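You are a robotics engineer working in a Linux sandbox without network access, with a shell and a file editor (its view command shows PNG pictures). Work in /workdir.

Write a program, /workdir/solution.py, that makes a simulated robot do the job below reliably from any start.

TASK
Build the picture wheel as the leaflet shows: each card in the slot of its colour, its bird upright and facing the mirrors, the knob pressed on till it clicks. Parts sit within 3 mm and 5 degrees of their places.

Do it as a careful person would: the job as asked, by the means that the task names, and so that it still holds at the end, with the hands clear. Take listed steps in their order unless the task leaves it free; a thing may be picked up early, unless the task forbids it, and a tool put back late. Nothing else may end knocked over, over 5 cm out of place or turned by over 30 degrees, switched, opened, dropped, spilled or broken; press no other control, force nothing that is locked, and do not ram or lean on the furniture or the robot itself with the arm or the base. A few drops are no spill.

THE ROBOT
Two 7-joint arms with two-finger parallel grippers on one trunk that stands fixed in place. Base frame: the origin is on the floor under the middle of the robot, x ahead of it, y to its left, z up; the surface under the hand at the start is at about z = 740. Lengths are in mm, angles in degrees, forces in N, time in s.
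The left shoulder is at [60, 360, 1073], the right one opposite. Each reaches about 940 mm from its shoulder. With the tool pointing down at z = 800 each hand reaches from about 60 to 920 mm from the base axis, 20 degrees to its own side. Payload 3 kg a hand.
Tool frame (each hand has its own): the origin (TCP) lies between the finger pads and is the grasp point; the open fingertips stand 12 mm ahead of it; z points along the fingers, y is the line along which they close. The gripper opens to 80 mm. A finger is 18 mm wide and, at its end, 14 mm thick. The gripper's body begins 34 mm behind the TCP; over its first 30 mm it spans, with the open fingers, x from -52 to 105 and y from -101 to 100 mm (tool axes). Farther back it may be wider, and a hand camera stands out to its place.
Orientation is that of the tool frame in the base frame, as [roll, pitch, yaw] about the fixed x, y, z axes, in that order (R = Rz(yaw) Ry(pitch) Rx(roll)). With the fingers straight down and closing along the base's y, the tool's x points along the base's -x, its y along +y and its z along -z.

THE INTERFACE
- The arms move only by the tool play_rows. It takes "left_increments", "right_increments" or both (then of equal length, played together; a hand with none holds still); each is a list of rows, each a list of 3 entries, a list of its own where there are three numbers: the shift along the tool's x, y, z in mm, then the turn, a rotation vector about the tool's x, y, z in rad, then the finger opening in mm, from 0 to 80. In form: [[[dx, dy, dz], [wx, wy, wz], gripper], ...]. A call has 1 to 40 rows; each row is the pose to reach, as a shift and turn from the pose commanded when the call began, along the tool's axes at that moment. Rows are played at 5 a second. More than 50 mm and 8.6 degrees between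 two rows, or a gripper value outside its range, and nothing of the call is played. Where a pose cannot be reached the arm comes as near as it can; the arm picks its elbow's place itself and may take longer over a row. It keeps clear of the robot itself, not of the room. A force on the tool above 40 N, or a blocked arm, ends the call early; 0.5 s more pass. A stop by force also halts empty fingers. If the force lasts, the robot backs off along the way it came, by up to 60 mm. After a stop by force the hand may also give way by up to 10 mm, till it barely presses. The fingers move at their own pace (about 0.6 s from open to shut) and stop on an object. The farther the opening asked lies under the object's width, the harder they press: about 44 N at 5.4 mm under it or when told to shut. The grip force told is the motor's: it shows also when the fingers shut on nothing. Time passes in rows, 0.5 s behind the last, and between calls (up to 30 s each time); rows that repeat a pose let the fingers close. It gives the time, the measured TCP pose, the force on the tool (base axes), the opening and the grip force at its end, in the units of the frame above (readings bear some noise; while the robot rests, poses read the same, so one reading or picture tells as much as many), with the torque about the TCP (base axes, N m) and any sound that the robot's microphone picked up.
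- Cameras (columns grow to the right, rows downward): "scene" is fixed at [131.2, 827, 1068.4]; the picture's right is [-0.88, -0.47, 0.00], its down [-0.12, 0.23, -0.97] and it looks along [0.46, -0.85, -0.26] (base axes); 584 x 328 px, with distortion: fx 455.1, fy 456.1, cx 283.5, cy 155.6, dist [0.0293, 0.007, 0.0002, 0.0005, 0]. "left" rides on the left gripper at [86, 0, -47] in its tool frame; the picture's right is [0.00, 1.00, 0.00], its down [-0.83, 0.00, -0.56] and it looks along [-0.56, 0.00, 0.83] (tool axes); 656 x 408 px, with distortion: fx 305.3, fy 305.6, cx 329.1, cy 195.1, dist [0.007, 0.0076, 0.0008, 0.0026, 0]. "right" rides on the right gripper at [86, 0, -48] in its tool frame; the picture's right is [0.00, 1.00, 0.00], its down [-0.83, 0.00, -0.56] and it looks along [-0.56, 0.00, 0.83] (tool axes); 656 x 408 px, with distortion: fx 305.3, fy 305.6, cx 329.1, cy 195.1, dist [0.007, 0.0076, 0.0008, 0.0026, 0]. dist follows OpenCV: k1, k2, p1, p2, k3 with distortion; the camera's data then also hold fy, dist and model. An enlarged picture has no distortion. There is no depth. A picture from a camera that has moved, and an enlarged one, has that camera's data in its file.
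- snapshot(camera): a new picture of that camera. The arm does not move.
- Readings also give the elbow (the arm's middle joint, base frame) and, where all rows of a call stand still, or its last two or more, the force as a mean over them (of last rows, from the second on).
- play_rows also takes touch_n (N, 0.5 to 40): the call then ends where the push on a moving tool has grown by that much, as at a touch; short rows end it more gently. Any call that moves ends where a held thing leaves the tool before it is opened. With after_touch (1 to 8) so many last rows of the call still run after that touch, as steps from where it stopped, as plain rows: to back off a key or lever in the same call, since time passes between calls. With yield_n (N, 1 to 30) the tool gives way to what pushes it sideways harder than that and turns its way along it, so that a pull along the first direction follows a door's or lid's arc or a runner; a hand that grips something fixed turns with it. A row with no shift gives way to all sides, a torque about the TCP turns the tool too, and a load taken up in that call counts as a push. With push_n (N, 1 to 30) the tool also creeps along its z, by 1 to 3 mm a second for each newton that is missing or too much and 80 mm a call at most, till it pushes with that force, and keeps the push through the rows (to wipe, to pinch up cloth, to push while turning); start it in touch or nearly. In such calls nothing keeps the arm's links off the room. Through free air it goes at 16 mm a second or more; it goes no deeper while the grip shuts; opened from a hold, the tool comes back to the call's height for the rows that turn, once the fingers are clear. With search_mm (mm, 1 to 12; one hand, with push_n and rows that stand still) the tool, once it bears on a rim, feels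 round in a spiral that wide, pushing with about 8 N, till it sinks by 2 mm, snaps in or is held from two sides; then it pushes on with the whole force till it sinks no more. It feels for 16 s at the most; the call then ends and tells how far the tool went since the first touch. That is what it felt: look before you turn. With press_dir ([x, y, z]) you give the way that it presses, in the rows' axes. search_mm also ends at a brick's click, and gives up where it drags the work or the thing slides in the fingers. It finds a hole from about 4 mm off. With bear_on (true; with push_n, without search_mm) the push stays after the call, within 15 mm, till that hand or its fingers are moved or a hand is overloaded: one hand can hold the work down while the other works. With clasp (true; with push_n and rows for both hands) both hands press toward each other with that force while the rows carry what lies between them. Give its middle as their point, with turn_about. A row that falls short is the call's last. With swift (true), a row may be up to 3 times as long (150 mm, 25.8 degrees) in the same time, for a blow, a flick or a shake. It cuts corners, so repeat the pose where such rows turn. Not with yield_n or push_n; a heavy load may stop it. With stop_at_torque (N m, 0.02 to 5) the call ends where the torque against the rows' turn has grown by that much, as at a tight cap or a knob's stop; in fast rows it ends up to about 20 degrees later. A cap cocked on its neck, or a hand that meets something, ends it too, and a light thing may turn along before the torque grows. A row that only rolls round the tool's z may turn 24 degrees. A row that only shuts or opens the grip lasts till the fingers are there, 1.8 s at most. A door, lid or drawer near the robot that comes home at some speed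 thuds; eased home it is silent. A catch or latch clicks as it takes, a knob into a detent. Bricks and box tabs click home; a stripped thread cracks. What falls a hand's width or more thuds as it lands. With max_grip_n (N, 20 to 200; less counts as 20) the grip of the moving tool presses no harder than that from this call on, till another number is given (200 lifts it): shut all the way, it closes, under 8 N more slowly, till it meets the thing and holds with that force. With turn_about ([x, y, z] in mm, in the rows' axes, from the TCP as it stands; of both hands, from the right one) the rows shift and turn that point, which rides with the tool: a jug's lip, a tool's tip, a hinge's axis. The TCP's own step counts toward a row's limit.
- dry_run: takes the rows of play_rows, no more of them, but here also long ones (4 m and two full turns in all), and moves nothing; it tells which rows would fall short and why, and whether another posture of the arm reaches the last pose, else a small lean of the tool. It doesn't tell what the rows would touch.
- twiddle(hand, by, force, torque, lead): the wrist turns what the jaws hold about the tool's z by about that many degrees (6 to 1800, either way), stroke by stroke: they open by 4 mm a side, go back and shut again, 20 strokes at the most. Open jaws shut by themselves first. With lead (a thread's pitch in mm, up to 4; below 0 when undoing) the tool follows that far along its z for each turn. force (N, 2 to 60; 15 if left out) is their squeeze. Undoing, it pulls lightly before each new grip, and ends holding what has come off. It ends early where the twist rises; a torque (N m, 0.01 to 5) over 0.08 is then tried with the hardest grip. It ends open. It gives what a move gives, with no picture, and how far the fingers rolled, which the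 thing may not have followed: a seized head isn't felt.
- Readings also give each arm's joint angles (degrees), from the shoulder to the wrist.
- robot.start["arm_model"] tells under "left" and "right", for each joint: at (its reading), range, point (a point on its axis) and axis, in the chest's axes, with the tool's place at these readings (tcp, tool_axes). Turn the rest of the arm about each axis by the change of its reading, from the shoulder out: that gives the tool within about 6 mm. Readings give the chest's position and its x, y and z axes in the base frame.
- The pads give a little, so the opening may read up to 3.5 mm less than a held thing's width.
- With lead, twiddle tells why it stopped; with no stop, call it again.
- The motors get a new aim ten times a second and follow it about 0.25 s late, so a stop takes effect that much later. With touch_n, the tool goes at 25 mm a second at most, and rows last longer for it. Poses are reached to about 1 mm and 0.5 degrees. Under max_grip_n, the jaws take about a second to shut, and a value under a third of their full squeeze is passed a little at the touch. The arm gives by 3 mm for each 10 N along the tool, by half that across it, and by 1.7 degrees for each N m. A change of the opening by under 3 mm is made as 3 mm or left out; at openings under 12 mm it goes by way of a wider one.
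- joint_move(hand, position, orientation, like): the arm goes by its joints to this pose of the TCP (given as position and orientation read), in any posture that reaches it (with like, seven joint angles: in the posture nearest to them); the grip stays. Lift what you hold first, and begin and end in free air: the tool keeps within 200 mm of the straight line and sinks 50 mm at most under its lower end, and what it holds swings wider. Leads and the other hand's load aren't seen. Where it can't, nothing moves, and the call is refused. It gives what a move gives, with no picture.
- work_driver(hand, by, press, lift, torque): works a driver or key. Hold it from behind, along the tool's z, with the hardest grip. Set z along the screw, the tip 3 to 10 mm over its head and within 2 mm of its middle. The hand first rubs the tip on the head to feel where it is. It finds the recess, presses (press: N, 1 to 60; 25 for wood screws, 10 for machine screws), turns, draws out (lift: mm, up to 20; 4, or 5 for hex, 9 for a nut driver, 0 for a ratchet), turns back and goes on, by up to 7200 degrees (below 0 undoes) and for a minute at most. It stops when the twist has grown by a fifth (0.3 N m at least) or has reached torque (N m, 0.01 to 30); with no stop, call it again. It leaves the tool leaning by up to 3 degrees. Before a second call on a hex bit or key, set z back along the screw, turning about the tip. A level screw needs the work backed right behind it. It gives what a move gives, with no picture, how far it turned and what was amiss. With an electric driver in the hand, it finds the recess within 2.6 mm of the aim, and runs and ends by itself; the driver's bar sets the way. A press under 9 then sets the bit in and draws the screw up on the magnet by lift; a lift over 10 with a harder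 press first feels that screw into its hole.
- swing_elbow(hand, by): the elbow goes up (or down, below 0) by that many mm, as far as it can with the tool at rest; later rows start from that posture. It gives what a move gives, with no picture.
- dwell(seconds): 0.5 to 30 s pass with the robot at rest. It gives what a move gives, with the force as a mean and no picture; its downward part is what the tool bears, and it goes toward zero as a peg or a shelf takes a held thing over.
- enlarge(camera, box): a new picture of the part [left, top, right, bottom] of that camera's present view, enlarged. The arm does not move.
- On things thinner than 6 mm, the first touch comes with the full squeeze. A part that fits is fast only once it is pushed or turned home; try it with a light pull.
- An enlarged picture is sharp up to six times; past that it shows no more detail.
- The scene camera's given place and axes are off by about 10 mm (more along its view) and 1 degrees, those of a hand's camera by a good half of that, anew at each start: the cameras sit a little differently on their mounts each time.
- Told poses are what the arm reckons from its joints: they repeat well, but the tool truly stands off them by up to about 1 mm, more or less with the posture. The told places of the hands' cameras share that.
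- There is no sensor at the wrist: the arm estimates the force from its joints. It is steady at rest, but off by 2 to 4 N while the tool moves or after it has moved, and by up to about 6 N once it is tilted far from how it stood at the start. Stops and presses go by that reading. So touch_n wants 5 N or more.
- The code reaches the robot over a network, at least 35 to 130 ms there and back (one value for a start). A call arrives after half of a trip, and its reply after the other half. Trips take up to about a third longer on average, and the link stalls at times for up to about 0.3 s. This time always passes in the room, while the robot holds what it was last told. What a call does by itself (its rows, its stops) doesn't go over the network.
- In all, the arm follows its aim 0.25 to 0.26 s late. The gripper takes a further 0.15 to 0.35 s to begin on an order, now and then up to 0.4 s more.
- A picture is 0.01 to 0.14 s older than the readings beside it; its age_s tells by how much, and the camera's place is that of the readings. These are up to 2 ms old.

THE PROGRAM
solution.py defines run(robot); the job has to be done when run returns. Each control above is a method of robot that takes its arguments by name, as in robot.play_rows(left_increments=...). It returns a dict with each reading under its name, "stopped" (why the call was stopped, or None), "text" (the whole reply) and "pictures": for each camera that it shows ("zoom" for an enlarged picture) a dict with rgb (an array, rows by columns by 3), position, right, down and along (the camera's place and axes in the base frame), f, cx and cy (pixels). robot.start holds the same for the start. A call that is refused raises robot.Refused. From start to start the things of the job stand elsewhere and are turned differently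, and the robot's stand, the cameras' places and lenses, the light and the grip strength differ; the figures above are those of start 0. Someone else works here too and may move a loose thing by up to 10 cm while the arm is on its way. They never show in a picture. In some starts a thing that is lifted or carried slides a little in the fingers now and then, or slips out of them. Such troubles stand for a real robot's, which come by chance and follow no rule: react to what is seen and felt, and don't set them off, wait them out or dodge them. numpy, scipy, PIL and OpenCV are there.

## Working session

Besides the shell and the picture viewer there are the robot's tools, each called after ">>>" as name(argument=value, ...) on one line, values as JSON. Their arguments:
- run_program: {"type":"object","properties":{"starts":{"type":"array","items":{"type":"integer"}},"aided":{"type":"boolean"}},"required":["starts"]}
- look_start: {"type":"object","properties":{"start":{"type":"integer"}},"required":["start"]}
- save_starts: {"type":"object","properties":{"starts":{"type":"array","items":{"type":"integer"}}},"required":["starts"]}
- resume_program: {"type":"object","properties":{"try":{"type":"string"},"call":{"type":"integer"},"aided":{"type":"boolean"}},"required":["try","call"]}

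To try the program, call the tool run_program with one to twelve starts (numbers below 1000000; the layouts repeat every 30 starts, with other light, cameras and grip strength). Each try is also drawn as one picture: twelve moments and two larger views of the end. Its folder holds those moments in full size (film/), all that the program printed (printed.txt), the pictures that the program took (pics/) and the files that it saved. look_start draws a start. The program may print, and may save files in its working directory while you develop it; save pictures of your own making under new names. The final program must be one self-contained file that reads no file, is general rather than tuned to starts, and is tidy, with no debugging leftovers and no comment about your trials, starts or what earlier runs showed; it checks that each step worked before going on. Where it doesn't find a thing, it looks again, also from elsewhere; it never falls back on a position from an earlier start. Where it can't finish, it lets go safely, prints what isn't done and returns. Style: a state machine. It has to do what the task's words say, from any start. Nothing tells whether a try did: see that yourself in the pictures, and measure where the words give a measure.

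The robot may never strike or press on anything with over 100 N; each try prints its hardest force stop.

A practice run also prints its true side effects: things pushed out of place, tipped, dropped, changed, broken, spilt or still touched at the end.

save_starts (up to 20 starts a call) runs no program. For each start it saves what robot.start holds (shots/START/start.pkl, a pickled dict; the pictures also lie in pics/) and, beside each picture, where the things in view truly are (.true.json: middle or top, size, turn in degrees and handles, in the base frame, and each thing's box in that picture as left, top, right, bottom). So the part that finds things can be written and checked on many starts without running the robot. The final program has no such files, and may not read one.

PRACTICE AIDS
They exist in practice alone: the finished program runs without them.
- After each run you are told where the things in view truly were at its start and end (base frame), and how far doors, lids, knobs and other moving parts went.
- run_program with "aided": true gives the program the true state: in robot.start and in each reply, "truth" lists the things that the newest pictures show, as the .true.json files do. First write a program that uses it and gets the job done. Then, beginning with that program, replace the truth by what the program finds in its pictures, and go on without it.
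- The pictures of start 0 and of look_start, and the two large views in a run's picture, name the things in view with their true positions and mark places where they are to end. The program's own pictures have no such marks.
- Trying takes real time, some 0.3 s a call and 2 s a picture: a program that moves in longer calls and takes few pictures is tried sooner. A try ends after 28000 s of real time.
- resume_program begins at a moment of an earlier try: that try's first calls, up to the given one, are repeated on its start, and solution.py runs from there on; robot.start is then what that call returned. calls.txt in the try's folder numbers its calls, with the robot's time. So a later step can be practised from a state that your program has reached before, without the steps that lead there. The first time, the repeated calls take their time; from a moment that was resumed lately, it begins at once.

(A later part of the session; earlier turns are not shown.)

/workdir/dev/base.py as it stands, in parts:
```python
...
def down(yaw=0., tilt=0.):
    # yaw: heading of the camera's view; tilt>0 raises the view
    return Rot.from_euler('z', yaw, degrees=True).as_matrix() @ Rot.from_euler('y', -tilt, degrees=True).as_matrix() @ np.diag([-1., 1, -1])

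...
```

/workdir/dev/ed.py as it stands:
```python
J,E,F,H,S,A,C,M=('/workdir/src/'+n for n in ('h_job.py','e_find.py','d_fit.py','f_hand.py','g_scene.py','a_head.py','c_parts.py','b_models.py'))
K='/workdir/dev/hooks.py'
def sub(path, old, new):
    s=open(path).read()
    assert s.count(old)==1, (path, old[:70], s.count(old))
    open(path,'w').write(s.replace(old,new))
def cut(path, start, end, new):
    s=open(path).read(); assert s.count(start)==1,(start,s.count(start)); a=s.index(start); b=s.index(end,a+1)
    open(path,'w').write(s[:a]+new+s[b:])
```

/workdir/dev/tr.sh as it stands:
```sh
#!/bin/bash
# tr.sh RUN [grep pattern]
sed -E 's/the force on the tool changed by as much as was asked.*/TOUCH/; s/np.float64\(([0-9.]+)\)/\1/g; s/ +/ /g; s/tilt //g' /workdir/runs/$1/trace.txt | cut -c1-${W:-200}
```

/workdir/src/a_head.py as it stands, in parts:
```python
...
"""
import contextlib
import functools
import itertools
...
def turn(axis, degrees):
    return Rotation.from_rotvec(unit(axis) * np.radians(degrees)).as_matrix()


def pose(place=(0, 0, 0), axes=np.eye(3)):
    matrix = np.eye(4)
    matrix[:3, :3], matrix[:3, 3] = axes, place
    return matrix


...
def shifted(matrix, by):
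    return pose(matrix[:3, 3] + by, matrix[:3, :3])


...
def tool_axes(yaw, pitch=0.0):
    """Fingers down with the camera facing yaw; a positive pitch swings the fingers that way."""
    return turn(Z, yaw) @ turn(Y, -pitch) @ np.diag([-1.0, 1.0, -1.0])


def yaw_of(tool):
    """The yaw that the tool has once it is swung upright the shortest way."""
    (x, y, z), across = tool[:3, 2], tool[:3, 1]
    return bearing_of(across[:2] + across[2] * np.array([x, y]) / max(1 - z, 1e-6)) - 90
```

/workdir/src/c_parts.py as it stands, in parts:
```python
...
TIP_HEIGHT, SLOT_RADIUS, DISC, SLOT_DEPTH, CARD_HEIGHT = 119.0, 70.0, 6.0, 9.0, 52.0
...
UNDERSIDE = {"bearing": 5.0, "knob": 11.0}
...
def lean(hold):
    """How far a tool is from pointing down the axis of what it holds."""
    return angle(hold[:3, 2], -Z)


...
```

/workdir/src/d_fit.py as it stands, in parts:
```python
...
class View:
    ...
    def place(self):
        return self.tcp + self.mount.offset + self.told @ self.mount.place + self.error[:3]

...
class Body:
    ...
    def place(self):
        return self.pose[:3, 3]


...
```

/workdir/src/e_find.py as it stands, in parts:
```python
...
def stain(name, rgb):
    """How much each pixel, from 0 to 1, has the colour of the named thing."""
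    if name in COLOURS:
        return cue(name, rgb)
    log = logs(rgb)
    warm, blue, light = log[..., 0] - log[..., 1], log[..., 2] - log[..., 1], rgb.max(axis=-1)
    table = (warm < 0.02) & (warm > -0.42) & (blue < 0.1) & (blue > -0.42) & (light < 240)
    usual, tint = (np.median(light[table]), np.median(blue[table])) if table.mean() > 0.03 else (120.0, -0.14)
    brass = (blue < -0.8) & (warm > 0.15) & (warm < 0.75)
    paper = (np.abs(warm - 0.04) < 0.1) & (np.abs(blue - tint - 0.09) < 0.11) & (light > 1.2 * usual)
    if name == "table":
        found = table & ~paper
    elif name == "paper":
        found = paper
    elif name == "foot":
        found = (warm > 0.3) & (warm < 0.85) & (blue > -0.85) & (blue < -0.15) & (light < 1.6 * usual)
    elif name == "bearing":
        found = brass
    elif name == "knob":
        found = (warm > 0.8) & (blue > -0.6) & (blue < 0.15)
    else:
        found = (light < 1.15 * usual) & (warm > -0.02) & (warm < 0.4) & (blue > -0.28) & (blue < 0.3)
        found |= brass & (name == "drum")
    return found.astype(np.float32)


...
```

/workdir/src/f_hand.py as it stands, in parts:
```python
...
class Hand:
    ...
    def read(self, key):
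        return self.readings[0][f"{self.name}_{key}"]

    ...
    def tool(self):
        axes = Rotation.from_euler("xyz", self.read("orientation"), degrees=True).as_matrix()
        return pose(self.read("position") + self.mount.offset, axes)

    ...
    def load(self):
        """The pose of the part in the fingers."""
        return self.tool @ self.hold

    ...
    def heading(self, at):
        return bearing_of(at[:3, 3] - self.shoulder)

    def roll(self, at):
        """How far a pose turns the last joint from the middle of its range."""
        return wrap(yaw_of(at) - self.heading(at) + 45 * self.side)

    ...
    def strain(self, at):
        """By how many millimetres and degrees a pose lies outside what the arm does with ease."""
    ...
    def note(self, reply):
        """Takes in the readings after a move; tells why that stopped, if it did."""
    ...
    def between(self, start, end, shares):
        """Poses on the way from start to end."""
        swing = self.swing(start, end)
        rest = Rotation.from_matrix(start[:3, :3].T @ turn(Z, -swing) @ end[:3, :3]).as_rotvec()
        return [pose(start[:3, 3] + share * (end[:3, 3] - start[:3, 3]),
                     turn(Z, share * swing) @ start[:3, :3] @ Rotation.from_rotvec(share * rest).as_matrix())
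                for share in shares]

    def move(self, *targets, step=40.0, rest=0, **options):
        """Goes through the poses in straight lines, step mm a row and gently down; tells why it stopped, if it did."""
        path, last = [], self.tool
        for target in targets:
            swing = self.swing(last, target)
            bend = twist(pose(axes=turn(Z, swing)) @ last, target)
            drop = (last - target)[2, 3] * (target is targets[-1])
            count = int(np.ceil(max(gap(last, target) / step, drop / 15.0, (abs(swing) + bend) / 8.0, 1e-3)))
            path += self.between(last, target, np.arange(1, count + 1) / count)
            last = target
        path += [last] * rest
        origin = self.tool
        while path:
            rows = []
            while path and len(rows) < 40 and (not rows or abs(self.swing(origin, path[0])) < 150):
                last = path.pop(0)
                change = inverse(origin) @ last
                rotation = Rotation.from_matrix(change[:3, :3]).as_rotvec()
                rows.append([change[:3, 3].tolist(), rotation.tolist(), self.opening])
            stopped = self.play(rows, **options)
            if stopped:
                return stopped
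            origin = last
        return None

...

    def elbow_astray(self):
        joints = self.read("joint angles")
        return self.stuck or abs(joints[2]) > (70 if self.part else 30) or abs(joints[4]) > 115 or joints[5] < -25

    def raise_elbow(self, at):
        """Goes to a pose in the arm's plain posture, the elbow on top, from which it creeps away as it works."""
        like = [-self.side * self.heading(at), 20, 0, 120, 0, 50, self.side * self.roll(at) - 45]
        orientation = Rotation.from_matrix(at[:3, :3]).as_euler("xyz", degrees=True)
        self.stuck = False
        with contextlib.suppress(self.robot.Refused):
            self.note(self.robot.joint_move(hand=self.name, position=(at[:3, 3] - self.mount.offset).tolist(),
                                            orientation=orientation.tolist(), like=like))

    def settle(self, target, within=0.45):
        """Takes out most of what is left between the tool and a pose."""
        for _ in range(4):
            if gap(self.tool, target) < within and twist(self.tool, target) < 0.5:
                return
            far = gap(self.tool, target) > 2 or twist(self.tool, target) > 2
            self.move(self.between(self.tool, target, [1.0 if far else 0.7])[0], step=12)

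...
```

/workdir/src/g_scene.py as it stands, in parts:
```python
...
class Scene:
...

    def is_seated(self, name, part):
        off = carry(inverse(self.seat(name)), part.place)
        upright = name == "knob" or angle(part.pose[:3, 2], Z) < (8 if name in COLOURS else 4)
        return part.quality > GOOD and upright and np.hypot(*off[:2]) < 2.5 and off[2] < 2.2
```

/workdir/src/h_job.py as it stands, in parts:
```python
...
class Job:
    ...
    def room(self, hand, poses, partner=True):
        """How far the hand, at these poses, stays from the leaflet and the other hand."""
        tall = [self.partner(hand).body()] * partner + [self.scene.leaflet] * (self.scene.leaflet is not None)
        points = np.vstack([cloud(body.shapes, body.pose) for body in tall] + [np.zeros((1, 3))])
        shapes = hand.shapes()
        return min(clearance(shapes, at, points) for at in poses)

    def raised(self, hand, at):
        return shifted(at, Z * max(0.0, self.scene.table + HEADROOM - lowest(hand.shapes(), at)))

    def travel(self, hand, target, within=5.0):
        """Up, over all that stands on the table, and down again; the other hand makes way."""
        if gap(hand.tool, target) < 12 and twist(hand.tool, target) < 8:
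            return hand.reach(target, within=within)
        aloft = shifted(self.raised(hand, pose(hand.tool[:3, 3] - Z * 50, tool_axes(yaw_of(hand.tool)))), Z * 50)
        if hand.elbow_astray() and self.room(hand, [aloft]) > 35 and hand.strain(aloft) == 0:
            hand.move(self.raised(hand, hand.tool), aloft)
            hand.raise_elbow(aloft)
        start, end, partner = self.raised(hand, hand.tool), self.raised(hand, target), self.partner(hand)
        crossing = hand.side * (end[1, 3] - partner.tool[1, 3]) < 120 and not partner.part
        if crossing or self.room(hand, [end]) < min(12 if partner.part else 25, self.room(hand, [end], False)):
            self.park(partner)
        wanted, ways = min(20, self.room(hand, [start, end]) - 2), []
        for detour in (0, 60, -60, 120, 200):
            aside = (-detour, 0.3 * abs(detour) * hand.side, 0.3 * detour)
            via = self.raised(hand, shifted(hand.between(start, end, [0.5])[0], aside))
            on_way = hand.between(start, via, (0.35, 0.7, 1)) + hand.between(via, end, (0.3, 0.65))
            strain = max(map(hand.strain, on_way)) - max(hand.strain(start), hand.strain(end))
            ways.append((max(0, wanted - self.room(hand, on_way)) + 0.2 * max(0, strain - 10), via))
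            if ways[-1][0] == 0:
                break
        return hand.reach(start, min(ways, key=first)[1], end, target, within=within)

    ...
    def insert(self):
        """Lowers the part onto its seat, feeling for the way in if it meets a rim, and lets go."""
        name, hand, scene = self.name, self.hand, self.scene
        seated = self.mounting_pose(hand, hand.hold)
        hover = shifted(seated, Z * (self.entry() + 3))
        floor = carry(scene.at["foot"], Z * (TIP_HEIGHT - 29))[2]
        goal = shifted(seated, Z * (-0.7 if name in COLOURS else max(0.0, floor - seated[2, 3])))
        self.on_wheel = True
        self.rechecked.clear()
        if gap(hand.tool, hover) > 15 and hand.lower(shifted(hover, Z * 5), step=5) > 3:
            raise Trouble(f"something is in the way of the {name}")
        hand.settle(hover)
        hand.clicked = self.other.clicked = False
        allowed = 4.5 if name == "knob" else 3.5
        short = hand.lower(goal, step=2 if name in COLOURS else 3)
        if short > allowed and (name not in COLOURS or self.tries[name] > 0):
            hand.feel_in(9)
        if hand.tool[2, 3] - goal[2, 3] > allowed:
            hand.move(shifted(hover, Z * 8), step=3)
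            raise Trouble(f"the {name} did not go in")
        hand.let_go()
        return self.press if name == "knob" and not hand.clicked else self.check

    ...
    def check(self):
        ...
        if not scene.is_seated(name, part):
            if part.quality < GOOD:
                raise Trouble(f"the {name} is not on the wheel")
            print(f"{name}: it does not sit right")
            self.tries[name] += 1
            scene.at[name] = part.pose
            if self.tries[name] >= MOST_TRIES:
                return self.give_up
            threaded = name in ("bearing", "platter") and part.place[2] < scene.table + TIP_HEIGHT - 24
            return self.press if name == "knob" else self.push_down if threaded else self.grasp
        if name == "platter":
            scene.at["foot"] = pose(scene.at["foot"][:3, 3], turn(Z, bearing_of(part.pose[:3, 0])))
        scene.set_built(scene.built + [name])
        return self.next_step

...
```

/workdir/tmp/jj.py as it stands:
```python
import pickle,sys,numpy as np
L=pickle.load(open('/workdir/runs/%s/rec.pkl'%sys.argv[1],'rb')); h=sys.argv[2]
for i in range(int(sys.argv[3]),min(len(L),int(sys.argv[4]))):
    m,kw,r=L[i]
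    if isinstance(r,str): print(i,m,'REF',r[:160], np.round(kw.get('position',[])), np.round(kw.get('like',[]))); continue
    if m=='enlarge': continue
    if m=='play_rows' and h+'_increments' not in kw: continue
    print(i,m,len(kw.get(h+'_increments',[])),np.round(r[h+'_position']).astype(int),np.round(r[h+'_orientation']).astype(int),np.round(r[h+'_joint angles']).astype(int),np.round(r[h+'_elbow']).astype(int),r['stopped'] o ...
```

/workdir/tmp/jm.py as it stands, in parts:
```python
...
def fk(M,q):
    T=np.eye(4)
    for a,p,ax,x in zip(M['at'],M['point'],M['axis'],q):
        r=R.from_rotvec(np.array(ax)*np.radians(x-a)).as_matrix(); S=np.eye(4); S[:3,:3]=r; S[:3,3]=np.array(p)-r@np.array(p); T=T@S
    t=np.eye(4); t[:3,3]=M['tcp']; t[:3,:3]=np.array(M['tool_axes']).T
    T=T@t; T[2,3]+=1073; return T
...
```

```bash
cd /workdir && cp -r src src_bak6 && cat > tmp/e20.py <<'E'
import sys; sys.path.insert(0,'/workdir/dev')
from ed import *
sub(H,'''        """Goes to a pose in the arm's plain posture, the elbow on top, from which it creeps away as it works."""
        like = [-self.side * self.heading(at), 20, 0, 120, 0, 50, self.side * self.roll(at) - 45]
        orientation = Rotation.from_matrix(at[:3, :3]).as_euler("xyz", degrees=True)
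        self.stuck = False
        with contextlib.suppress(self.robot.Refused):
            self.note(self.robot.joint_move(hand=self.name, position=(at[:3, 3] - self.mount.offset).tolist(),
                                            orientation=orientation.tolist(), like=like))
''','''        """Goes to a pose in the arm's plain posture, the elbow on top; tells whether there was a way."""
        like = [-self.side * self.heading(at), 20, 0, 120, 0, 50, self.side * self.roll(at) - 45]
        orientation = Rotation.from_matrix(at[:3, :3]).as_euler("xyz", degrees=True)
        try:
            self.note(self.robot.joint_move(hand=self.name, position=(at[:3, 3] - self.mount.offset).tolist(),
                                            orientation=orientation.tolist(), like=like))
        except self.robot.Refused:
            return False
        self.stuck = False
        return True
''')
sub(H,'''    def elbow_astray(self):
        joints = self.read("joint angles")
        return self.stuck or abs(joints[2]) > (70 if self.part else 30) or abs(joints[4]) > 115 or joints[5] < -25
''','''    def wrist_tangled(self):
        joints = self.read("joint angles")
        return self.stuck or abs(joints[4]) > 115 or joints[5] < -25

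    def elbow_astray(self):
        return abs(self.read("joint angles")[2]) > (70 if self.part else 30)
''')
sub(H,'''    def move(self, *targets,''','''    def midway(self, start, end):
        """A pose halfway. A wrist that swings and tilts far at once may flip over, so it then does each in turn."""
        halfway = self.between(start, end, [0.5])[0]
        if abs(lean(start) - lean(end)) < 45:
            return halfway
        return pose(halfway[:3, 3], tool_axes(yaw_of(max(start, end, key=lean))))

    def move(self, *targets,''')
sub(A,'import contextlib\n','')
sub(J,'''        aloft = shifted(self.raised(hand, pose(hand.tool[:3, 3] - Z * 50, tool_axes(yaw_of(hand.tool)))), Z * 50)
        if hand.elbow_astray() and self.room(hand, [aloft]) > 35 and hand.strain(aloft) == 0:
            hand.move(self.raised(hand, hand.tool), aloft)
            hand.raise_elbow(aloft)
''','''        if hand.elbow_astray() or hand.wrist_tangled():
            self.mend_posture(hand)
''')
sub(J,'''shifted(hand.between(start, end, [0.5])[0], aside)''','''shifted(hand.midway(start, end), aside)''')
sub(J,'''    def travel(self, hand, target, within=5.0):''','''    def mend_posture(self, hand):
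        """Brings the arm back to its plain posture, from which it creeps away as it works."""
        upright = self.raised(hand, pose(hand.tool[:3, 3] - Z * 50, tool_axes(yaw_of(hand.tool))))
        for aside in (0, 90, 180) if hand.wrist_tangled() else (0,):
            aloft = shifted(upright, (0, aside * hand.side, 50 + aside / 2))
            if self.room(hand, [aloft]) > 35 and hand.strain(aloft) == 0:
                hand.move(self.raised(hand, hand.tool), aloft)
                if hand.raise_elbow(aloft):
                    return

    def travel(self, hand, target, within=5.0):''')
sub(J,'''        if hand.tool[2, 3] - goal[2, 3] > allowed:
''','''        # A part that binds on the spindle would lift the foot with it; it is left there, to be pushed down.
        if hand.tool[2, 3] - goal[2, 3] > allowed and not scene.is_threaded(name, hand.load):
''')
sub(J,'''            threaded = name in ("bearing", "platter") and part.place[2] < scene.table + TIP_HEIGHT - 24
            return self.press if name == "knob" else self.push_down if threaded else self.grasp
''','''            if name == "knob":
                return self.press
            return self.push_down if scene.is_threaded(name, part.pose) else self.grasp
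''')
sub(S,'''    def is_seated(self, name, part):''','''    def is_threaded(self, name, at):
        """Whether bearing or platter has passed the spindle's shoulder."""
        return name in ("bearing", "platter") and at[2, 3] - UNDERSIDE.get(name, 0) < self.table + TIP_HEIGHT - 14

    def is_seated(self, name, part):''')
E
python tmp/e20.py && grep -n contextlib src/*.py; grep -n "^def lean" -A3 src/c_parts.py; W=170 dev/tr.sh 035_start129 | sed -n 1,45p
```

```text
84:def lean(hold):
85-    """How far a tool is from pointing down the axis of what it holds."""
86-    return angle(hold[:3, 2], -Z)
87-
[survey foot] #0 t=0
 elbow right [15.9, 2.0, 42.3, 132.2, -1.5, 46.3, 104.2] -> [38.4, 1.4, 19.8, 132.5, -0.4, 46.1, 103.4]
 elbow right [26.4, -19.6, 1.5, 162.6, 0.6, 36.9, -62.2] -> [2.9, -21.7, 27.6, 162.2, 16.1, 38.2, -73.5]
 elbow right [8.8, -0.8, 36.7, 135.7, 0.7, 44.5, -90.4] -> [8.8, -0.5, 36.7, 135.3, 0.1, 45.1, -89.8]
 calibrated right [ 78.5 5.4 -48.3] [371.3 25.9 739.2] ERR [-0.7 -0.1 -0.3] 0/0 q 0.94
 elbow right [16.6, -1.5, 33.8, 133.5, 1.4, 47.9, -140.5] -> [37.5, -1.3, 13.0, 133.6, 0.5, 47.7, -139.9]
 elbow left [16.5, -8.5, 38.8, 141.7, 7.6, 45.0, 94.3] -> [32.9, -7.2, 22.3, 141.8, 3.9, 44.8, 97.0]
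 calibrated left [ 93.8 0.3 -50.1] [371.7 25.9 738.9] ERR [-0.1 -0.1 -0.6] 0/0 q 0.96
[locate bearing] #35 t=64
 measure bearing False [ 616.4 -110.6 774.9] q 0.00
 measure bearing False [ 394.2 -238.2 784.9] q 0.24
 measure bearing False [943.7 453.5 754.6] q 0.00
 measure bearing False [607.6 494.3 765. ] q 0.00
 measure bearing False [630.1 481.9 749.9] q 0.17
 measure bearing True [359.8 343. 752.8] ERR [-1.2 -0. -0.2] 0/0 q 0.95
[grasp bearing] #66 t=131
 elbow left [26.1, -25.4, -39.0, 163.0, -25.2, 39.6, -120.2] -> [20.1, -23.7, -32.1, 163.1, -20.0, 38.7, -124.0]
 grasp at left [359.8 343. 761.3] yaw -50 lean 0 cost 6
 lower left 0.1 F [-3.2, 1.1, -1.5]
 took left 27.2 [-3.3, 1.3, -1.1] [4.6, 14.8, 2.0, 169.1, 11.3, -3.4, -54.7]
[aim bearing] #79 t=152
 load moved 1.4 hold [1.3 0.4 8.4] lean 0.3 REL [-0.1 0.3 -0.2] q [0.99, 0.95]
[insert bearing] #83 t=160
 #88 left [373.1, 26.1, 851.3] F [-1.9, -0.2, -1.0] w 27.2 stopped in row 11 (left hand): TOUCH
 #89 left [373.1, 26.0, 851.3] F [-1.5, -0.6, -1.0] w 27.2 stopped in row 3 (left hand): TOUCH
 lower left 21.8 F [-1.5, -0.6, -1.0]
 #90 left [373.3, 26.1, 843.6] F [-2.0, 0.2, 0.6] w 27.2 the left tool went since the first touch: [0.0, 0.0, -7.4] | stopped in row 2 (left hand): it sank and bears agai
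 pushed [373.3, 26.1, 843.6] [-2.0, 0.2, 0.6] False
 TROUBLE the bearing did not go in #91 q [0.99, 0.95]
[recover bearing] #91 t=173
[aim bearing] #91 t=173
 TROUBLE the wheel is not where it was #94 q [0.83, 0.39]
[recover bearing] #94 t=174
 elbow right [5.4, -15.7, 51.8, 142.9, 16.4, 48.2, 45.1] -> [55.2, -10.1, 2.0, 143.7, 0.8, 46.1, 56.7]
 measure foot False [371.4 25.9 739.9] q 0.00
 elbow right [34.4, 13.4, -44.5, 103.6, 10.3, 67.5, -13.4] -> [-5.4, 9.6, -1.2, 104.2, 0.2, 66.2, -6.6]
 TROUBLE the foot is nowhere to be seen #117 q [0.0]
[recover bearing] #117 t=218
 elbow right [20.8, -12.2, 36.5, 143.2, 9.8, 47.2, 49.9] -> [55.6, -9.9, 1.9, 143.4, 0.3, 46.6, 57.1]
 measure foot False [371.4 25.9 739.9] q 0.00
 #133 right [662.4, -427.0, 1083.0] F [0.1, -1.4, 1.4] w 80.0 heard: thud
 elbow right [33.9, 12.6, -43.5, 104.5, 9.4, 66.3, -12.7] -> [-6.4, 9.5, 0.0, 104.5, 0.1, 66.1, -6.5]
 TROUBLE the foot is nowhere to be seen #140 q [0.0]
[recover bearing] #140 t=254
 elbow right [20.1, -12.3, 37.0, 143.3, 10.5, 47.0, 49.5] -> [55.7, -10.0, 1.5, 143.5, 0.7, 46.4, 56.9]
```

```bash
cd /workdir && cat dev/build.py | head -40; grep -n "^\[" runs/035_start166/trace.txt | awk -F'#' '$2+0>410 && $2+0<430'; python dev/build.py 035_start129@83 035_start166@422 035_start166@425
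```

```text
"""build.py [final] [RUN@CALL[@state] ...] [extra.py]"""
import sys,glob,re,pickle,base64
s=''.join(open(f).read() if i==0 else '\n'+open(f).read() for i,f in enumerate(sorted(glob.glob('/workdir/src/*.py'))))
s=re.sub(r'\n{4,}','\n\n\n',s).rstrip()+'\n'
if 'final' not in sys.argv: s+=open('/workdir/dev/hooks.py').read()
def resume_text(run,call,state=None):
    snap=[x for x in pickle.load(open(f'/workdir/runs/{run}/snaps.pkl','rb')) if x[0]==call and state in (None,x[1])][-1]
    L=pickle.load(open(f'/workdir/runs/{run}/rec.pkl','rb'))
    last=[{k:v for k,v in e[2].items() if k.startswith(('left_','right_'))} for e in L[:call+1] if isinstance(e[2],dict) and 'left_position' in e[2]][-1]
    print('resume at',snap[:2])
    clock=[e[2]['clock'] for e in L[:call+1] if isinstance(e[2],dict) and 'clock' in e[2]][-1]
    return '\nimport base64\n_RESUMES.append(_pk.loads(base64.b64decode(%r)))\n'%base64.b64encode(pickle.dumps((snap,last,clock)))
if __name__=='__main__':
    A=sys.argv[1:]
    for a in A:
        if '@' in a:
            f=a.split('@'); s+=resume_text(f[0],int(f[1]),f[2] if len(f)>2 else None)
    for a in A:
        if a.endswith('.py'): s+=open(a).read()
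    open('/workdir/solution.py','w').write(s); compile(s,'solution.py','exec'); print(len(s.split('\n')),'lines')
211:[grasp knob] #412 t=724
216:[inspect_knob knob] #422 t=746
219:[aim knob] #425 t=752
226:[recover knob] #429 t=759
227:[inspect_knob knob] #429 t=759
resume at (83, 'insert')
resume at (422, 'inspect_knob')
resume at (425, 'aim')
2064 lines
```

>>> resume_program(try="035_start166", call=425, aided=true)

```text
start 166: the program ran to its end; ended at 908 s after 177 calls; force stops 0; side effects: prax knob is still touched; picture: runs/036_start166/film.png
truly, at the start (base frame, mm): walnut wheel foot middle [485.0, 64.0, 799.0], turned 156.0 degrees; brass bearing middle [453.0, 341.0, 753.0], turned 114.0 degrees; slotted platter middle [608.0, 352.0, 762.0], turned -36.0 degrees; mirror drum middle [673.0, -153.0, 779.0], turned -42.0 degrees; red bird card middle [577.0, -195.0, 774.0], turned -100.0 degrees; orange bird card middle [499.0, -236.0, 774.0], turned -100.0 degrees; yellow bird card middle [558.0, -302.0, 774.0], turned -100.0 degrees; green bird card middle [518.0, -130.0, 774.0], turned -100.0 degrees; teal bird card middle [489.0, -290.0, 774.0], turned -100.0 degrees; blue bird card middle [568.0, -249.0, 774.0], turned -100.0 degrees; purple bird card middle [508.0, -183.0, 774.0], turned -100.0 degrees; pink bird card middle [586.0, -142.0, 774.0], turned -100.0 degrees; ball knob middle [455.0, -293.0, 759.0], turned -14.0 degrees; bird card board middle [597.0, -226.0, 748.0], turned -100.0 degrees; platter board middle [573.0, 347.0, 750.0], turned -81.0 degrees
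truly, at the end (base frame, mm): walnut wheel foot middle [485.0, 64.0, 799.0], turned 156.0 degrees; brass bearing middle [484.0, 65.0, 775.0], turned 160.0 degrees; slotted platter middle [485.0, 64.0, 794.0], turned -155.0 degrees; mirror drum middle [485.0, 64.0, 817.0], turned 114.0 degrees; red bird card middle [515.0, 1.0, 812.0], turned -155.0 degrees; orange bird card middle [461.0, -2.0, 812.0], turned 160.0 degrees; yellow bird card middle [420.0, 33.0, 812.0], turned 115.0 degrees; green bird card middle [419.0, 88.0, 812.0], turned 70.0 degrees; teal bird card middle [455.0, 127.0, 812.0], turned 25.0 degrees; blue bird card middle [508.0, 130.0, 812.0], turned -20.0 degrees; purple bird card middle [548.0, 94.0, 812.0], turned -65.0 degrees; pink bird card middle [551.0, 41.0, 812.0], turned -110.0 degrees; ball knob middle [473.0, -55.0, 924.0], turned 63.0 degrees; platter board middle [573.0, 347.0, 750.0], turned -81.0 degrees; bird card board middle [598.0, -227.0, 748.0], turned -100.0 degrees
knob: the right hand did not get where it should
knob: the right hand did not get where it should
knob: the right hand did not get where it should
knob: the right hand did not get where it should
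knob: the right hand did not get where it should
knob: the right hand did not get where it should
knob: the right hand did not get where it should
knob: the right hand did not get where it should
knob: the right hand did not get where it should
knob: the right hand did not get where it should
knob: the right hand did not get where it should
knob: the right hand did not get where it should
Not done: knob
calls 178 clock 908.4 cpu 2
```

```bash
cd /workdir; python tmp/jj.py 036_start166 right 1 22; python tmp/jj.py 035_start166 left 400 426; grep -n "joints allow" -r runs/036_start166/calls.txt | head -3
```

```text
1 play_rows 7 [482 -85 949] [-179   40  -90] [ -32   37   56  113 -164  -33   93] [ 289 -421 1298] 
2 joint_move REF it found no way there; nothing moved [483. -86. 950.] [ 33.  20.   0. 120.   0.  50. -57.]
3 play_rows 7 [480 -87 949] [-179   39  -90] [ -32   35   56  114 -164  -32   93] [ 284 -417 1304] 
4 joint_move REF it found no way there; nothing moved [ 483. -176.  995.] [ 24.  20.   0. 120.   0.  50. -66.]
5 play_rows 7 [480 -91 950] [-178   38  -90] [ -31   34   55  114 -164  -33   93] [ 281 -415 1307] 
6 joint_move REF it found no way there; nothing moved [ 483. -266. 1040.] [ 13.  20.   0. 120.   0.  50. -77.]
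7 play_rows 22 [482 -35 927] [-179   23 -130] [  69   26  -46  116 -128  -33  119] [ 183 -205 1333] 
8 play_rows 13 [481 -34 926] [-179   23 -131] [  70   26  -46  116 -128  -33  120] [ 182 -203 1332] 
9 play_rows 4 [480 -35 926] [-179   23 -131] [  70   26  -46  116 -128  -32  120] [ 181 -204 1333] 
10 joint_move REF it found no way there; nothing moved [481. -34. 940.] [ 38.  20.   0. 120.   0.  50. -11.]
11 play_rows 4 [480 -38 926] [-179   23 -131] [  70   26  -47  116 -129  -33  120] [ 180 -204 1333] 
12 joint_move REF it found no way there; nothing moved [ 481. -124.  985.] [ 29.  20.   0. 120.   0.  50. -20.]
13 play_rows 7 [480 -44 927] [-179   23 -131] [  70   25  -47  117 -129  -32  119] [ 180 -207 1336] 
14 joint_move REF it found no way there; nothing moved [ 481. -214. 1030.] [ 19.  20.   0. 120.   0.  50. -30.]
15 play_rows 15 [484 -85 940] [-180   65  -90] [ -44   58   59  117 -145  -32   57] [ 318 -514 1202] 
18 play_rows 10 [483 -85 950] [-179   43  -90] [ -35   40   58  113 -164  -33   90] [ 294 -436 1288] 
19 joint_move REF it found no way there; nothing moved [484. -85. 940.] [ 33.  20.   0. 120.   0.  50. -57.]
20 play_rows 7 [482 -88 950] [-180   42  -90] [ -34   39   58  113 -164  -33   90] [ 292 -433 1291] 
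21 joint_move REF it found no way there; nothing moved [ 484. -175.  985.] [ 24.  20.   0. 120.   0.  50. -67.]
402 joint_move 0 [482 316 978] [180  40  90] [  28  -11  -35  146   42   55 -125] [  88  398 1396] 
406 joint_move 0 [482 316 978] [180  40  90] [  28  -11  -35  146   42   55 -125] [  88  398 1396] 
414 joint_move 0 [482 316 978] [180  40  90] [  28  -11  -35  146   42   55 -125] [  88  398 1396] 
```

```bash
cd /workdir && python - <<'E'
import pickle
L=pickle.load(open('runs/036_start166/rec.pkl','rb'))
print(L[1][2]['text'][:700]); print(L[3][2]['text'][:500])
E
cat > solution.py <<'E'
import numpy as np
def run(robot):
    s=robot.start
    home=dict(position=[485,-86,940],orientation=[-180,65,-90],like=[-44,58,59,117,-143,-32,55])
    def go(tag,**k):
        try:
            r=robot.joint_move(hand='right',**k); print(tag,'OK',np.round(r['right_position']),np.round(r['right_joint angles'])); return True
        except robot.Refused as e:
            print(tag,'refused',str(e)[:60]); return False
    plain=[33,20,0,120,0,50,-57]
    T=[('same upright like',dict(position=[483,-86,950],orientation=[180,0,-90],like=plain)),
       ('same upright nolike',dict(position=[483,-86,950],orientation=[180,0,-90])),
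       ('same pose like',dict(position=[485,-86,940],orientation=[-180,65,-90],like=plain)),
       ('high upright like',dict(position=[483,-200,1080],orientation=[180,0,-90],like=plain)),
       ('yaw0 like',dict(position=[483,-86,950],orientation=[180,0,180],like=[33,20,0,120,0,50,33])),
       ('yaw-90 like',dict(position=[483,-200,950],orientation=[180,0,90],like=[33,20,0,120,0,50,100])),
       ('park like',dict(position=[450,-480,1040],orientation=[180,0,180],like=[-17,0,0,140,0,50,-17])),
       ('park nolike',dict(position=[450,-480,1040],orientation=[180,0,180])),
       ('far like',dict(position=[650,-300,1000],orientation=[180,0,180],like=[5,20,0,100,0,60,5])),
       ]
    for tag,k in T:
        if go(tag,**k):
            if not go('  back',**home):
                print('no way back'); return
E
```

```text
clock: 752.8
left_position: [481.7, 316.5, 979.1]
left_orientation: [179.7, 39.8, 89.9]
left_wrist_force: [0.5, -1.4, -3.0]
left_wrist_torque: [-0.09, -0.07, -0.08]
left_grip_width: 52.0
left_gripper_force: 0.0
left_joint angles: [27.5, -11.0, -34.5, 146.6, 42.0, 55.3, -124.7]
left_elbow: [87.0, 398.0, 1396.0]
right_position: [481.7, -85.2, 948.6]
right_orientation: [-179.2, 40.1, -90.1]
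right_wrist_force: [0.9, -0.2, -1.6]
right_wrist_torque: [0.25, 0.14, 0.03]
right_grip_width: 21.8
right_gripper_force: 41.0
right_joint angles: [-31.6, 36.8, 55.9, 112.8, -164.2, -32.9, 92.7]
right_elbow: [289.1, -420.6, 1297.9]
right hand out of reach, approached as far as the arm can: row 2 (row 2: joint 
clock: 754.0
left_position: [481.8, 316.5, 979.2]
left_orientation: [179.6, 39.8, 89.9]
left_wrist_force: [0.9, -1.4, -2.6]
left_wrist_torque: [-0.1, -0.08, -0.07]
left_grip_width: 52.0
left_gripper_force: 0.0
left_joint angles: [27.5, -11.0, -34.5, 146.6, 42.0, 55.3, -124.7]
left_elbow: [87.0, 398.0, 1396.0]
right_position: [480.4, -87.0, 949.4]
right_orientation: [-178.6, 39.1, -90.1]
right_wrist_force: [1.2, 1.2, -1.2]
right_wrist_torque: [0.06, 0.22, 0.08]
right_grip_width: 21.8
right_grippe
```

>>> resume_program(try="035_start166", call=425)

```text
start 166: the program ran to its end; ended at 753 s after 9 calls; force stops 0; side effects: prax knob is still touched; picture: runs/037_start166/film.png
truly, at the start (base frame, mm): walnut wheel foot middle [485.0, 64.0, 799.0], turned 156.0 degrees; brass bearing middle [453.0, 341.0, 753.0], turned 114.0 degrees; slotted platter middle [608.0, 352.0, 762.0], turned -36.0 degrees; mirror drum middle [673.0, -153.0, 779.0], turned -42.0 degrees; red bird card middle [577.0, -195.0, 774.0], turned -100.0 degrees; orange bird card middle [499.0, -236.0, 774.0], turned -100.0 degrees; yellow bird card middle [558.0, -302.0, 774.0], turned -100.0 degrees; green bird card middle [518.0, -130.0, 774.0], turned -100.0 degrees; teal bird card middle [489.0, -290.0, 774.0], turned -100.0 degrees; blue bird card middle [568.0, -249.0, 774.0], turned -100.0 degrees; purple bird card middle [508.0, -183.0, 774.0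], turned -100.0 degrees; pink bird card middle [586.0, -142.0, 774.0], turned -100.0 degrees; ball knob middle [455.0, -293.0, 759.0], turned -14.0 degrees; bird card board middle [597.0, -226.0, 748.0], turned -100.0 degrees; platter board middle [573.0, 347.0, 750.0], turned -81.0 degrees
truly, at the end (base frame, mm): walnut wheel foot middle [485.0, 64.0, 799.0], turned 156.0 degrees; slotted platter middle [485.0, 64.0, 794.0], turned -155.0 degrees; mirror drum middle [485.0, 64.0, 817.0], turned 114.0 degrees; red bird card middle [515.0, 1.0, 812.0], turned -155.0 degrees; orange bird card middle [461.0, -2.0, 812.0], turned 160.0 degrees; yellow bird card middle [420.0, 33.0, 812.0], turned 115.0 degrees; green bird card middle [419.0, 88.0, 812.0], turned 70.0 degrees; teal bird card middle [455.0, 127.0, 812.0], turned 25.0 degrees; blue bird card middle [508.0, 130.0, 812.0], turned -20.0 degrees; purple bird card middle [548.0, 94.0, 812.0], turned -65.0 degrees; pink bird card middle [551.0, 41.0, 812.0], turned -110.0 degrees; ball knob middle [484.0, -83.0, 946.0], turned 112.0 degrees; platter board middle [573.0, 347.0, 750.0], turned -81.0 degrees; bird card board middle [598.0, -227.0, 748.0], turned -100.0 degrees
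same upright like refused it found no way there; nothing moved
same upright nolike refused it found no way there; nothing moved
same pose like refused it found no way there; nothing moved
high upright like refused it found no way there; nothing moved
yaw0 like refused it found no way there; nothing moved
yaw-90 like refused it found no way there; nothing moved
park like refused it found no way there; nothing moved
park nolike refused it found no way there; nothing moved
far like refused it found no way there; nothing moved
```

```bash
cd /workdir && cat > tmp/jm2.py <<'E'
import pickle,glob,sys,numpy as np
for d in sorted(sum([glob.glob(f'/workdir/runs/{n_}_start*') for n_ in sys.argv[1:]],[])):
    L=pickle.load(open(d+'/rec.pkl','rb')); S=pickle.load(open(d+'/snaps.pkl','rb')); prev=L[0][2]; ref=0
    for i,(m,kw,r) in enumerate(L):
        if m=='joint_move':
            h=kw['hand']; s=[s for s in S if s[0]<max(i,1)][-1]
            if prev[h+'_gripper_force']>8:
                ref+=isinstance(r,str)
                if ref<4: print(d[-12:],i,s[1],s[2]['job']['name'],h[0],'REF' if isinstance(r,str) else 'ok ',np.round(prev[h+'_position']).astype(int),np.round(prev[h+'_orientation']).astype(int)[1:],np.round(prev[h+'_joint angles']).astype(int),'w',prev[h+'_grip_width'])
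        if isinstance(r,dict) and 'left_position' in r and m!='enlarge': prev=r
E
python tmp/jm2.py 032 033 034 035
```

```text
/032_start62 390 aim knob r ok  [453  32 956] [  0 -89] [  3  13  43 124 -12  47 -37] w 22.6
/032_start63 373 check knob l ok  [485  92 935] [   0 -158] [115  44 -86 132  54  60  17] w 0.0
/032_start63 385 review knob l ok  [ 451  480 1040] [  0 180] [ 25 -29 -40 146 -22  59   0] w 0.0
/032_start63 390 finish knob l ok  [480 343 977] [ 0 90] [ 18 -14 -16 149  -6  44 -83] w 0.0
/032_start64 415 finish knob l ok  [375 241 979] [ 0 90] [ 48 -34 -30 162 -21  50 -53] w 0.0
/032_start68 474 review knob l ok  [ 452  480 1040] [  0 180] [ 31 -32 -46 145 -26  60   3] w 0.0
/032_start69 448 aim knob r REF [372 -15 954] [  0 -90] [-92   5 140 142  -5  42 -38] w 22.8
/032_start69 463 check knob r ok  [372  23 933] [  0 159] [-79  -5 130 138   6  39  68] w 0.0
/032_start73 402 aim knob r ok  [514 -84 953] [  0 -90] [-28  12  60 129 -15  46 -48] w 22.3
/032_start79 405 check knob r ok  [617 -74 934] [  0 159] [ 56  26 -31 109  17  50  37] w 0.0
/032_start80 352 aim knob r ok  [609  45 955] [  0 -90] [ -9  48  60  91 -44  67 -29] w 22.4
/032_start86 387 check knob l ok  [571  45 935] [  0 166] [ 67  23 -37 115  18  48   5] w 0.0
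/032_start86 399 review knob l ok  [ 452  479 1039] [   0 -180] [ 14 -25 -30 146 -15  57  -5] w 0.0
033_start101 242 aim yellow r REF [480 -49 989] [  0 120] [-83  -3 120 130   4  49  94] w 2.6
033_start101 461 aim knob r ok  [500  54 956] [  0 -90] [ 15  19  30 114 -12  50 -38] w 22.2
/033_start97 381 aim knob r ok  [429 -24 954] [  0 -90] [-42  14  84 135 -19  45 -34] w 22.7
034_start120 444 check knob r ok  [532  56 934] [  0 159] [ 90  37 -55 107  36  56  39] w 0.0
034_start124 466 finish knob l ok  [373 250 975] [ 0 90] [ 44 -34 -27 164 -20  49 -56] w 0.0
034_start128 419 check knob l ok  [632  74 935] [   0 -158] [ 67  33 -46 105  29  55  31] w 0.0
034_start128 434 finish knob l ok  [629 324 973] [ 0 90] [  65   22  -64  120   25   53 -103] w 0.0
034_start132 381 check knob r ok  [600  42 934] [  0 160] [ 69  36 -38  96  26  57  41] w 0.0
034_start143 471 check knob l ok  [380  50 935] [  0 166] [ 14  -5  30 147   5  38  26] w 0.0
034_start143 483 review knob l ok  [ 452  480 1039] [  0 180] [ 19 -27 -35 146 -17  58  -4] w 0.0
034_start143 488 finish knob l ok  [385 303 974] [ 0 90] [ 17 -31  -8 164  -6  47 -76] w 0.0
034_start145 436 check knob r ok  [411  94 936] [  0 160] [118  40 -72 118  46  58  43] w 0.0
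034_start147 453 finish knob l ok  [440 322 973] [ 0 90] [ 28 -22 -23 156 -12  45 -75] w 0.0
035_start151 407 aim knob r ok  [ 600 -121  940] [  0 -90] [-17  22  43 117 -20  48 -53] w 22.1
035_start152 357 aim knob r REF [461 -76 938] [  0 -90] [-80  -5 116 138   7  40 -59] w 22.3
035_start152 376 check knob r ok  [454  72 934] [  0 160] [-72 -34 115 117  39  54  42] w 0.0
035_start156 476 review knob r ok  [ 545  -20 1007] [   0 -180] [ 65  13 -31 114   8  55  30] w 0.0
035_start157 389 aim knob r REF [ 460 -135  938] [  0 -90] [-83   8 112 144 -12  40 -52] w 22.4
035_start157 409 check knob r ok  [430  14 936] [  0 175] [-65 -21 110 130  28  46  30] w 0.0
035_start161 378 check knob r ok  [503  95 936] [  0 160] [ 98  42 -62 104  43  61  40] w 0.0
035_start163 389 aim knob r ok  [ 514 -198  940] [  0 -90] [-85  -2 105 140   2  40 -72] w 22.0
035_start164 477 check knob r ok  [567  16 935] [  0 158] [ 75  30 -42 108  25  52  42] w 0.0
035_start165 360 aim knob r ok  [575 -61 940] [  0 -90] [ -2  20  34 116 -15  48 -50] w 22.6
035_start166 169 hand_over red l REF [486 214 939] [ 0 90] [-79  32  97 143 -43  50 -40] w 39.2
035_start166 427 aim knob r REF [483 -86 950] [ 44 -90] [ -35   40   58  113 -163  -33   89] w 21.8
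035_start166 431 inspect_knob knob r REF [484 -26 923] [  25 -135] [  74   28  -51  117 -122  -32  119] w 21.8
035_start168 418 check knob r ok  [654  18 933] [  0 159] [ 59  41 -34  87  25  60  40] w 0.0
```

```bash
cd /workdir && python - <<'E'
import pickle,sys
sys.path.insert(0,'tmp')
from jm import *
M=pickle.load(open('runs/035_start166/rec.pkl','rb'))[0][2]['arm_model']['right']
q0=np.array([-44,58,59,117,-143,-32,55.]); q1=np.array([33,4,0,135,0,41,-57.])
T=[]
for s in np.linspace(0,1,5):
    q=q0+(q1-q0)*s; F=fk(M,q); T.append(dict(position=F[:3,3].round(1).tolist(),orientation=R.from_matrix(F[:3,:3]).as_euler('xyz',degrees=True).round(1).tolist(),like=q.tolist())); print(T[-1])
open('solution.py','w').write('''
import numpy as np
def run(robot):
    def go(tag,**k):
        try:
            r=robot.joint_move(hand='right',**k); print(tag,'OK',np.round(r['right_position']),np.round(r['right_orientation']),np.round(r['right_joint angles']),r['right_grip_width'],r['clock']); return True
        except robot.Refused as e:
            print(tag,'refused',str(e)[:60]); return False
    for i,k in enumerate(%r): go(i,**k)
'''%T)
E
```

```text
{'position': [483.0, -81.0, 944.4], 'orientation': [-179.7, 65.3, -89.1], 'like': [-44.0, 58.0, 59.0, 117.0, -143.0, -32.0, 55.0]}
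{'position': [520.0, -20.5, 882.9], 'orientation': [-165.7, 44.5, -86.3], 'like': [-24.75, 44.5, 44.25, 121.5, -107.25, -13.75, 27.0]}
{'position': [558.4, -38.3, 851.8], 'orientation': [-159.6, 17.6, -88.2], 'like': [-5.5, 31.0, 29.5, 126.0, -71.5, 4.5, -1.0]}
{'position': [556.0, -80.8, 883.4], 'orientation': [-163.9, -1.1, -91.8], 'like': [13.75, 17.5, 14.75, 130.5, -35.75, 22.75, -29.0]}
{'position': [484.8, -84.1, 939.8], 'orientation': [180.0, -0.0, -90.0], 'like': [33.0, 4.0, 0.0, 135.0, 0.0, 41.0, -57.0]}
```

>>> resume_program(try="035_start166", call=425)

```text
start 166: the program ran to its end; ended at 760 s after 5 calls; force stops 0; side effects: prax knob is still touched; picture: runs/038_start166/film.png
truly, at the start (base frame, mm): walnut wheel foot middle [485.0, 64.0, 799.0], turned 156.0 degrees; brass bearing middle [453.0, 341.0, 753.0], turned 114.0 degrees; slotted platter middle [608.0, 352.0, 762.0], turned -36.0 degrees; mirror drum middle [673.0, -153.0, 779.0], turned -42.0 degrees; red bird card middle [577.0, -195.0, 774.0], turned -100.0 degrees; orange bird card middle [499.0, -236.0, 774.0], turned -100.0 degrees; yellow bird card middle [558.0, -302.0, 774.0], turned -100.0 degrees; green bird card middle [518.0, -130.0, 774.0], turned -100.0 degrees; teal bird card middle [489.0, -290.0, 774.0], turned -100.0 degrees; blue bird card middle [568.0, -249.0, 774.0], turned -100.0 degrees; purple bird card middle [508.0, -183.0, 774.0], turned -100.0 degrees; pink bird card middle [586.0, -142.0, 774.0], turned -100.0 degrees; ball knob middle [455.0, -293.0, 759.0], turned -14.0 degrees; bird card board middle [597.0, -226.0, 748.0], turned -100.0 degrees; platter board middle [573.0, 347.0, 750.0], turned -81.0 degrees
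truly, at the end (base frame, mm): walnut wheel foot middle [485.0, 64.0, 799.0], turned 156.0 degrees; slotted platter middle [485.0, 64.0, 794.0], turned -155.0 degrees; mirror drum middle [485.0, 64.0, 817.0], turned 114.0 degrees; red bird card middle [515.0, 1.0, 812.0], turned -155.0 degrees; orange bird card middle [461.0, -2.0, 812.0], turned 160.0 degrees; yellow bird card middle [420.0, 33.0, 812.0], turned 115.0 degrees; green bird card middle [419.0, 88.0, 812.0], turned 70.0 degrees; teal bird card middle [455.0, 127.0, 812.0], turned 25.0 degrees; blue bird card middle [508.0, 130.0, 812.0], turned -20.0 degrees; purple bird card middle [548.0, 94.0, 812.0], turned -65.0 degrees; pink bird card middle [551.0, 41.0, 812.0], turned -110.0 degrees; ball knob middle [485.0, -85.0, 935.0], turned 106.0 degrees; platter board middle [573.0, 347.0, 750.0], turned -81.0 degrees; bird card board middle [598.0, -227.0, 748.0], turned -100.0 degrees
0 OK [483. -81. 945.] [-180.   66.  -89.] [ -43.   57.   57.  118. -140.  -33.   52.] 21.8 753.4
1 OK [520. -21. 883.] [-166.   45.  -86.] [ -25.   45.   44.  121. -109.  -14.   29.] 21.8 755.0
2 OK [558. -39. 852.] [-160.   18.  -88.] [ -4.  30.  28. 126. -70.   4.  -1.] 21.8 756.8
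3 OK [556. -81. 883.] [-164.   -1.  -92.] [ 14.  18.  14. 130. -36.  23. -29.] 21.8 758.5
4 OK [485. -84. 940.] [-180.    0.  -90.] [ 31.   4.   2. 135.   0.  41. -57.] 21.8 760.2
```

```bash
cd /workdir && cat > tmp/e21.py <<'E'
import sys; sys.path.insert(0,'/workdir/dev')
from ed import *
cut(H,'    def wrist_tangled(self):','    def settle(self','''    def elbow_astray(self):
        joints = self.read("joint angles")
        return self.stuck or abs(joints[2]) > (70 if self.part else 30) or abs(joints[4]) > 115 or joints[5] < -25

    def axes_at(self, joints):
        """The tool's axes at these joint angles."""
        model = self.robot.start["arm_model"][self.name]
        turns = [turn(axis, joint - at) for axis, at, joint in zip(model["axis"], model["at"], joints)]
        return np.linalg.multi_dot(turns + [np.transpose(model["tool_axes"])])

    def move_joints(self, at, like):
        """Goes to a pose in the posture nearest to these joint angles; tells whether there was a way."""
        orientation = Rotation.from_matrix(at[:3, :3]).as_euler("xyz", degrees=True)
        try:
            self.note(self.robot.joint_move(hand=self.name, position=(at[:3, 3] - self.mount.offset).tolist(),
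                                            orientation=orientation.tolist(), like=list(map(float, like))))
        except self.robot.Refused:
            return False
        return True

    def raise_elbow(self, at):
        """Goes to a pose in the arm's plain posture, from which it creeps away as it works; in stages if need be."""
        plain = [-self.side * self.heading(at), 10, 0, 125, 0, 45, self.side * self.roll(at) - 45]
        self.stuck = False
        if not self.move_joints(at, plain):
            for like in np.linspace(self.read("joint angles"), plain, 5)[1:-1]:
                self.move_joints(pose(at[:3, 3], self.axes_at(like)), like)
            self.move_joints(at, plain)

''')
sub(H,'10, 0, 125, 0, 45,','20, 0, 120, 0, 50,')
cut(J,'    def mend_posture(self','    def travel(self','')
sub(J,'''        if hand.elbow_astray() or hand.wrist_tangled():
            self.mend_posture(hand)
''','''        aloft = shifted(self.raised(hand, pose(hand.tool[:3, 3] - Z * 50, tool_axes(yaw_of(hand.tool)))), Z * 50)
        if hand.elbow_astray() and self.room(hand, [aloft]) > 35 and hand.strain(aloft) == 0:
            hand.move(self.raised(hand, hand.tool), aloft)
            hand.raise_elbow(aloft)
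''')
E
python tmp/e21.py; cat dev/ed.py; diff src_bak6/f_hand.py src/f_hand.py; diff src_bak6/h_job.py src/h_job.py; grep -n "_Rec\b" dev/hooks.py | head -3; python - <<'E'
import pickle
print(pickle.load(open('/workdir/runs/036_start166/rec.pkl','rb'))[0][2].keys())
E
```

```text
J,E,F,H,S,A,C,M=('/workdir/src/'+n for n in ('h_job.py','e_find.py','d_fit.py','f_hand.py','g_scene.py','a_head.py','c_parts.py','b_models.py'))
K='/workdir/dev/hooks.py'
def sub(path, old, new):
    s=open(path).read()
    assert s.count(old)==1, (path, old[:70], s.count(old))
    open(path,'w').write(s.replace(old,new))
def cut(path, start, end, new):
    s=open(path).read(); assert s.count(start)==1,(start,s.count(start)); a=s.index(start); b=s.index(end,a+1)
    open(path,'w').write(s[:a]+new+s[b:])
99a100,106
>     def midway(self, start, end):
>         """A pose halfway. A wrist that swings and tilts far at once may flip over, so it then does each in turn."""
>         halfway = self.between(start, end, [0.5])[0]
>         if abs(lean(start) - lean(end)) < 45:
>             return halfway
>         return pose(halfway[:3, 3], tool_axes(yaw_of(max(start, end, key=lean))))
> 
141,143c148,155
<     def raise_elbow(self, at):
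<         """Goes to a pose in the arm's plain posture, the elbow on top, from which it creeps away as it works."""
<         like = [-self.side * self.heading(at), 20, 0, 120, 0, 50, self.side * self.roll(at) - 45]
---
>     def axes_at(self, joints):
>         """The tool's axes at these joint angles."""
>         model = self.robot.start["arm_model"][self.name]
>         turns = [turn(axis, joint - at) for axis, at, joint in zip(model["axis"], model["at"], joints)]
>         return np.linalg.multi_dot(turns + [np.transpose(model["tool_axes"])])
> 
>     def move_joints(self, at, like):
>         """Goes to a pose in the posture nearest to these joint angles; tells whether there was a way."""
145,146c157
<         self.stuck = False
<         with contextlib.suppress(self.robot.Refused):
---
>         try:
148c159,171
<                                             orientation=orientation.tolist(), like=like))
---
>                                             orientation=orientation.tolist(), like=list(map(float, like))))
>         except self.robot.Refused:
>             return False
>         return True
> 
>     def raise_elbow(self, at):
>         """Goes to a pose in the arm's plain posture, from which it creeps away as it works; in stages if need be."""
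>         plain = [-self.side * self.heading(at), 20, 0, 120, 0, 50, self.side * self.roll(at) - 45]
>         self.stuck = False
>         if not self.move_joints(at, plain):
>             for like in np.linspace(self.read("joint angles"), plain, 5)[1:-1]:
>                 self.move_joints(pose(at[:3, 3], self.axes_at(like)), like)
>             self.move_joints(at, plain)
83c83
<             via = self.raised(hand, shifted(hand.between(start, end, [0.5])[0], aside))
---
>             via = self.raised(hand, shifted(hand.midway(start, end), aside))
603c603,604
<         if hand.tool[2, 3] - goal[2, 3] > allowed:
---
>         # A part that binds on the spindle would lift the foot with it; it is left there, to be pushed down.
>         if hand.tool[2, 3] - goal[2, 3] > allowed and not scene.is_threaded(name, hand.load):
674,675c675,677
<             threaded = name in ("bearing", "platter") and part.place[2] < scene.table + TIP_HEIGHT - 24
<             return self.press if name == "knob" else self.push_down if threaded else self.grasp
---
>             if name == "knob":
>                 return self.press
>             return self.push_down if scene.is_threaded(name, part.pose) else self.grasp
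11:class _Rec:
101:    rec = _Rec(robot); t0 = _time.process_time()
dict_keys(['stopped', 'text', 'clock', 'left_position', 'left_orientation', 'left_wrist_force', 'left_wrist_torque', 'left_grip_width', 'left_gripper_force', 'left_joint angles', 'left_elbow', 'right_position', 'right_orientation', 'right_wrist_force', 'right_wrist_torque', 'right_grip_width', 'right_gripper_force', 'right_joint angles', 'right_elbow', 'right hand out of reach, approached as far as the arm can', "right joints allow a turn about the tool's z of", 'chest position', 'chest axes', 'truth', 'pictures', 'arm_model'])
```

```bash
cd /workdir && python dev/build.py 035_start129@83 035_start166@422 035_start166@425
```

```text
resume at (83, 'insert')
resume at (422, 'inspect_knob')
resume at (425, 'aim')
2066 lines
```

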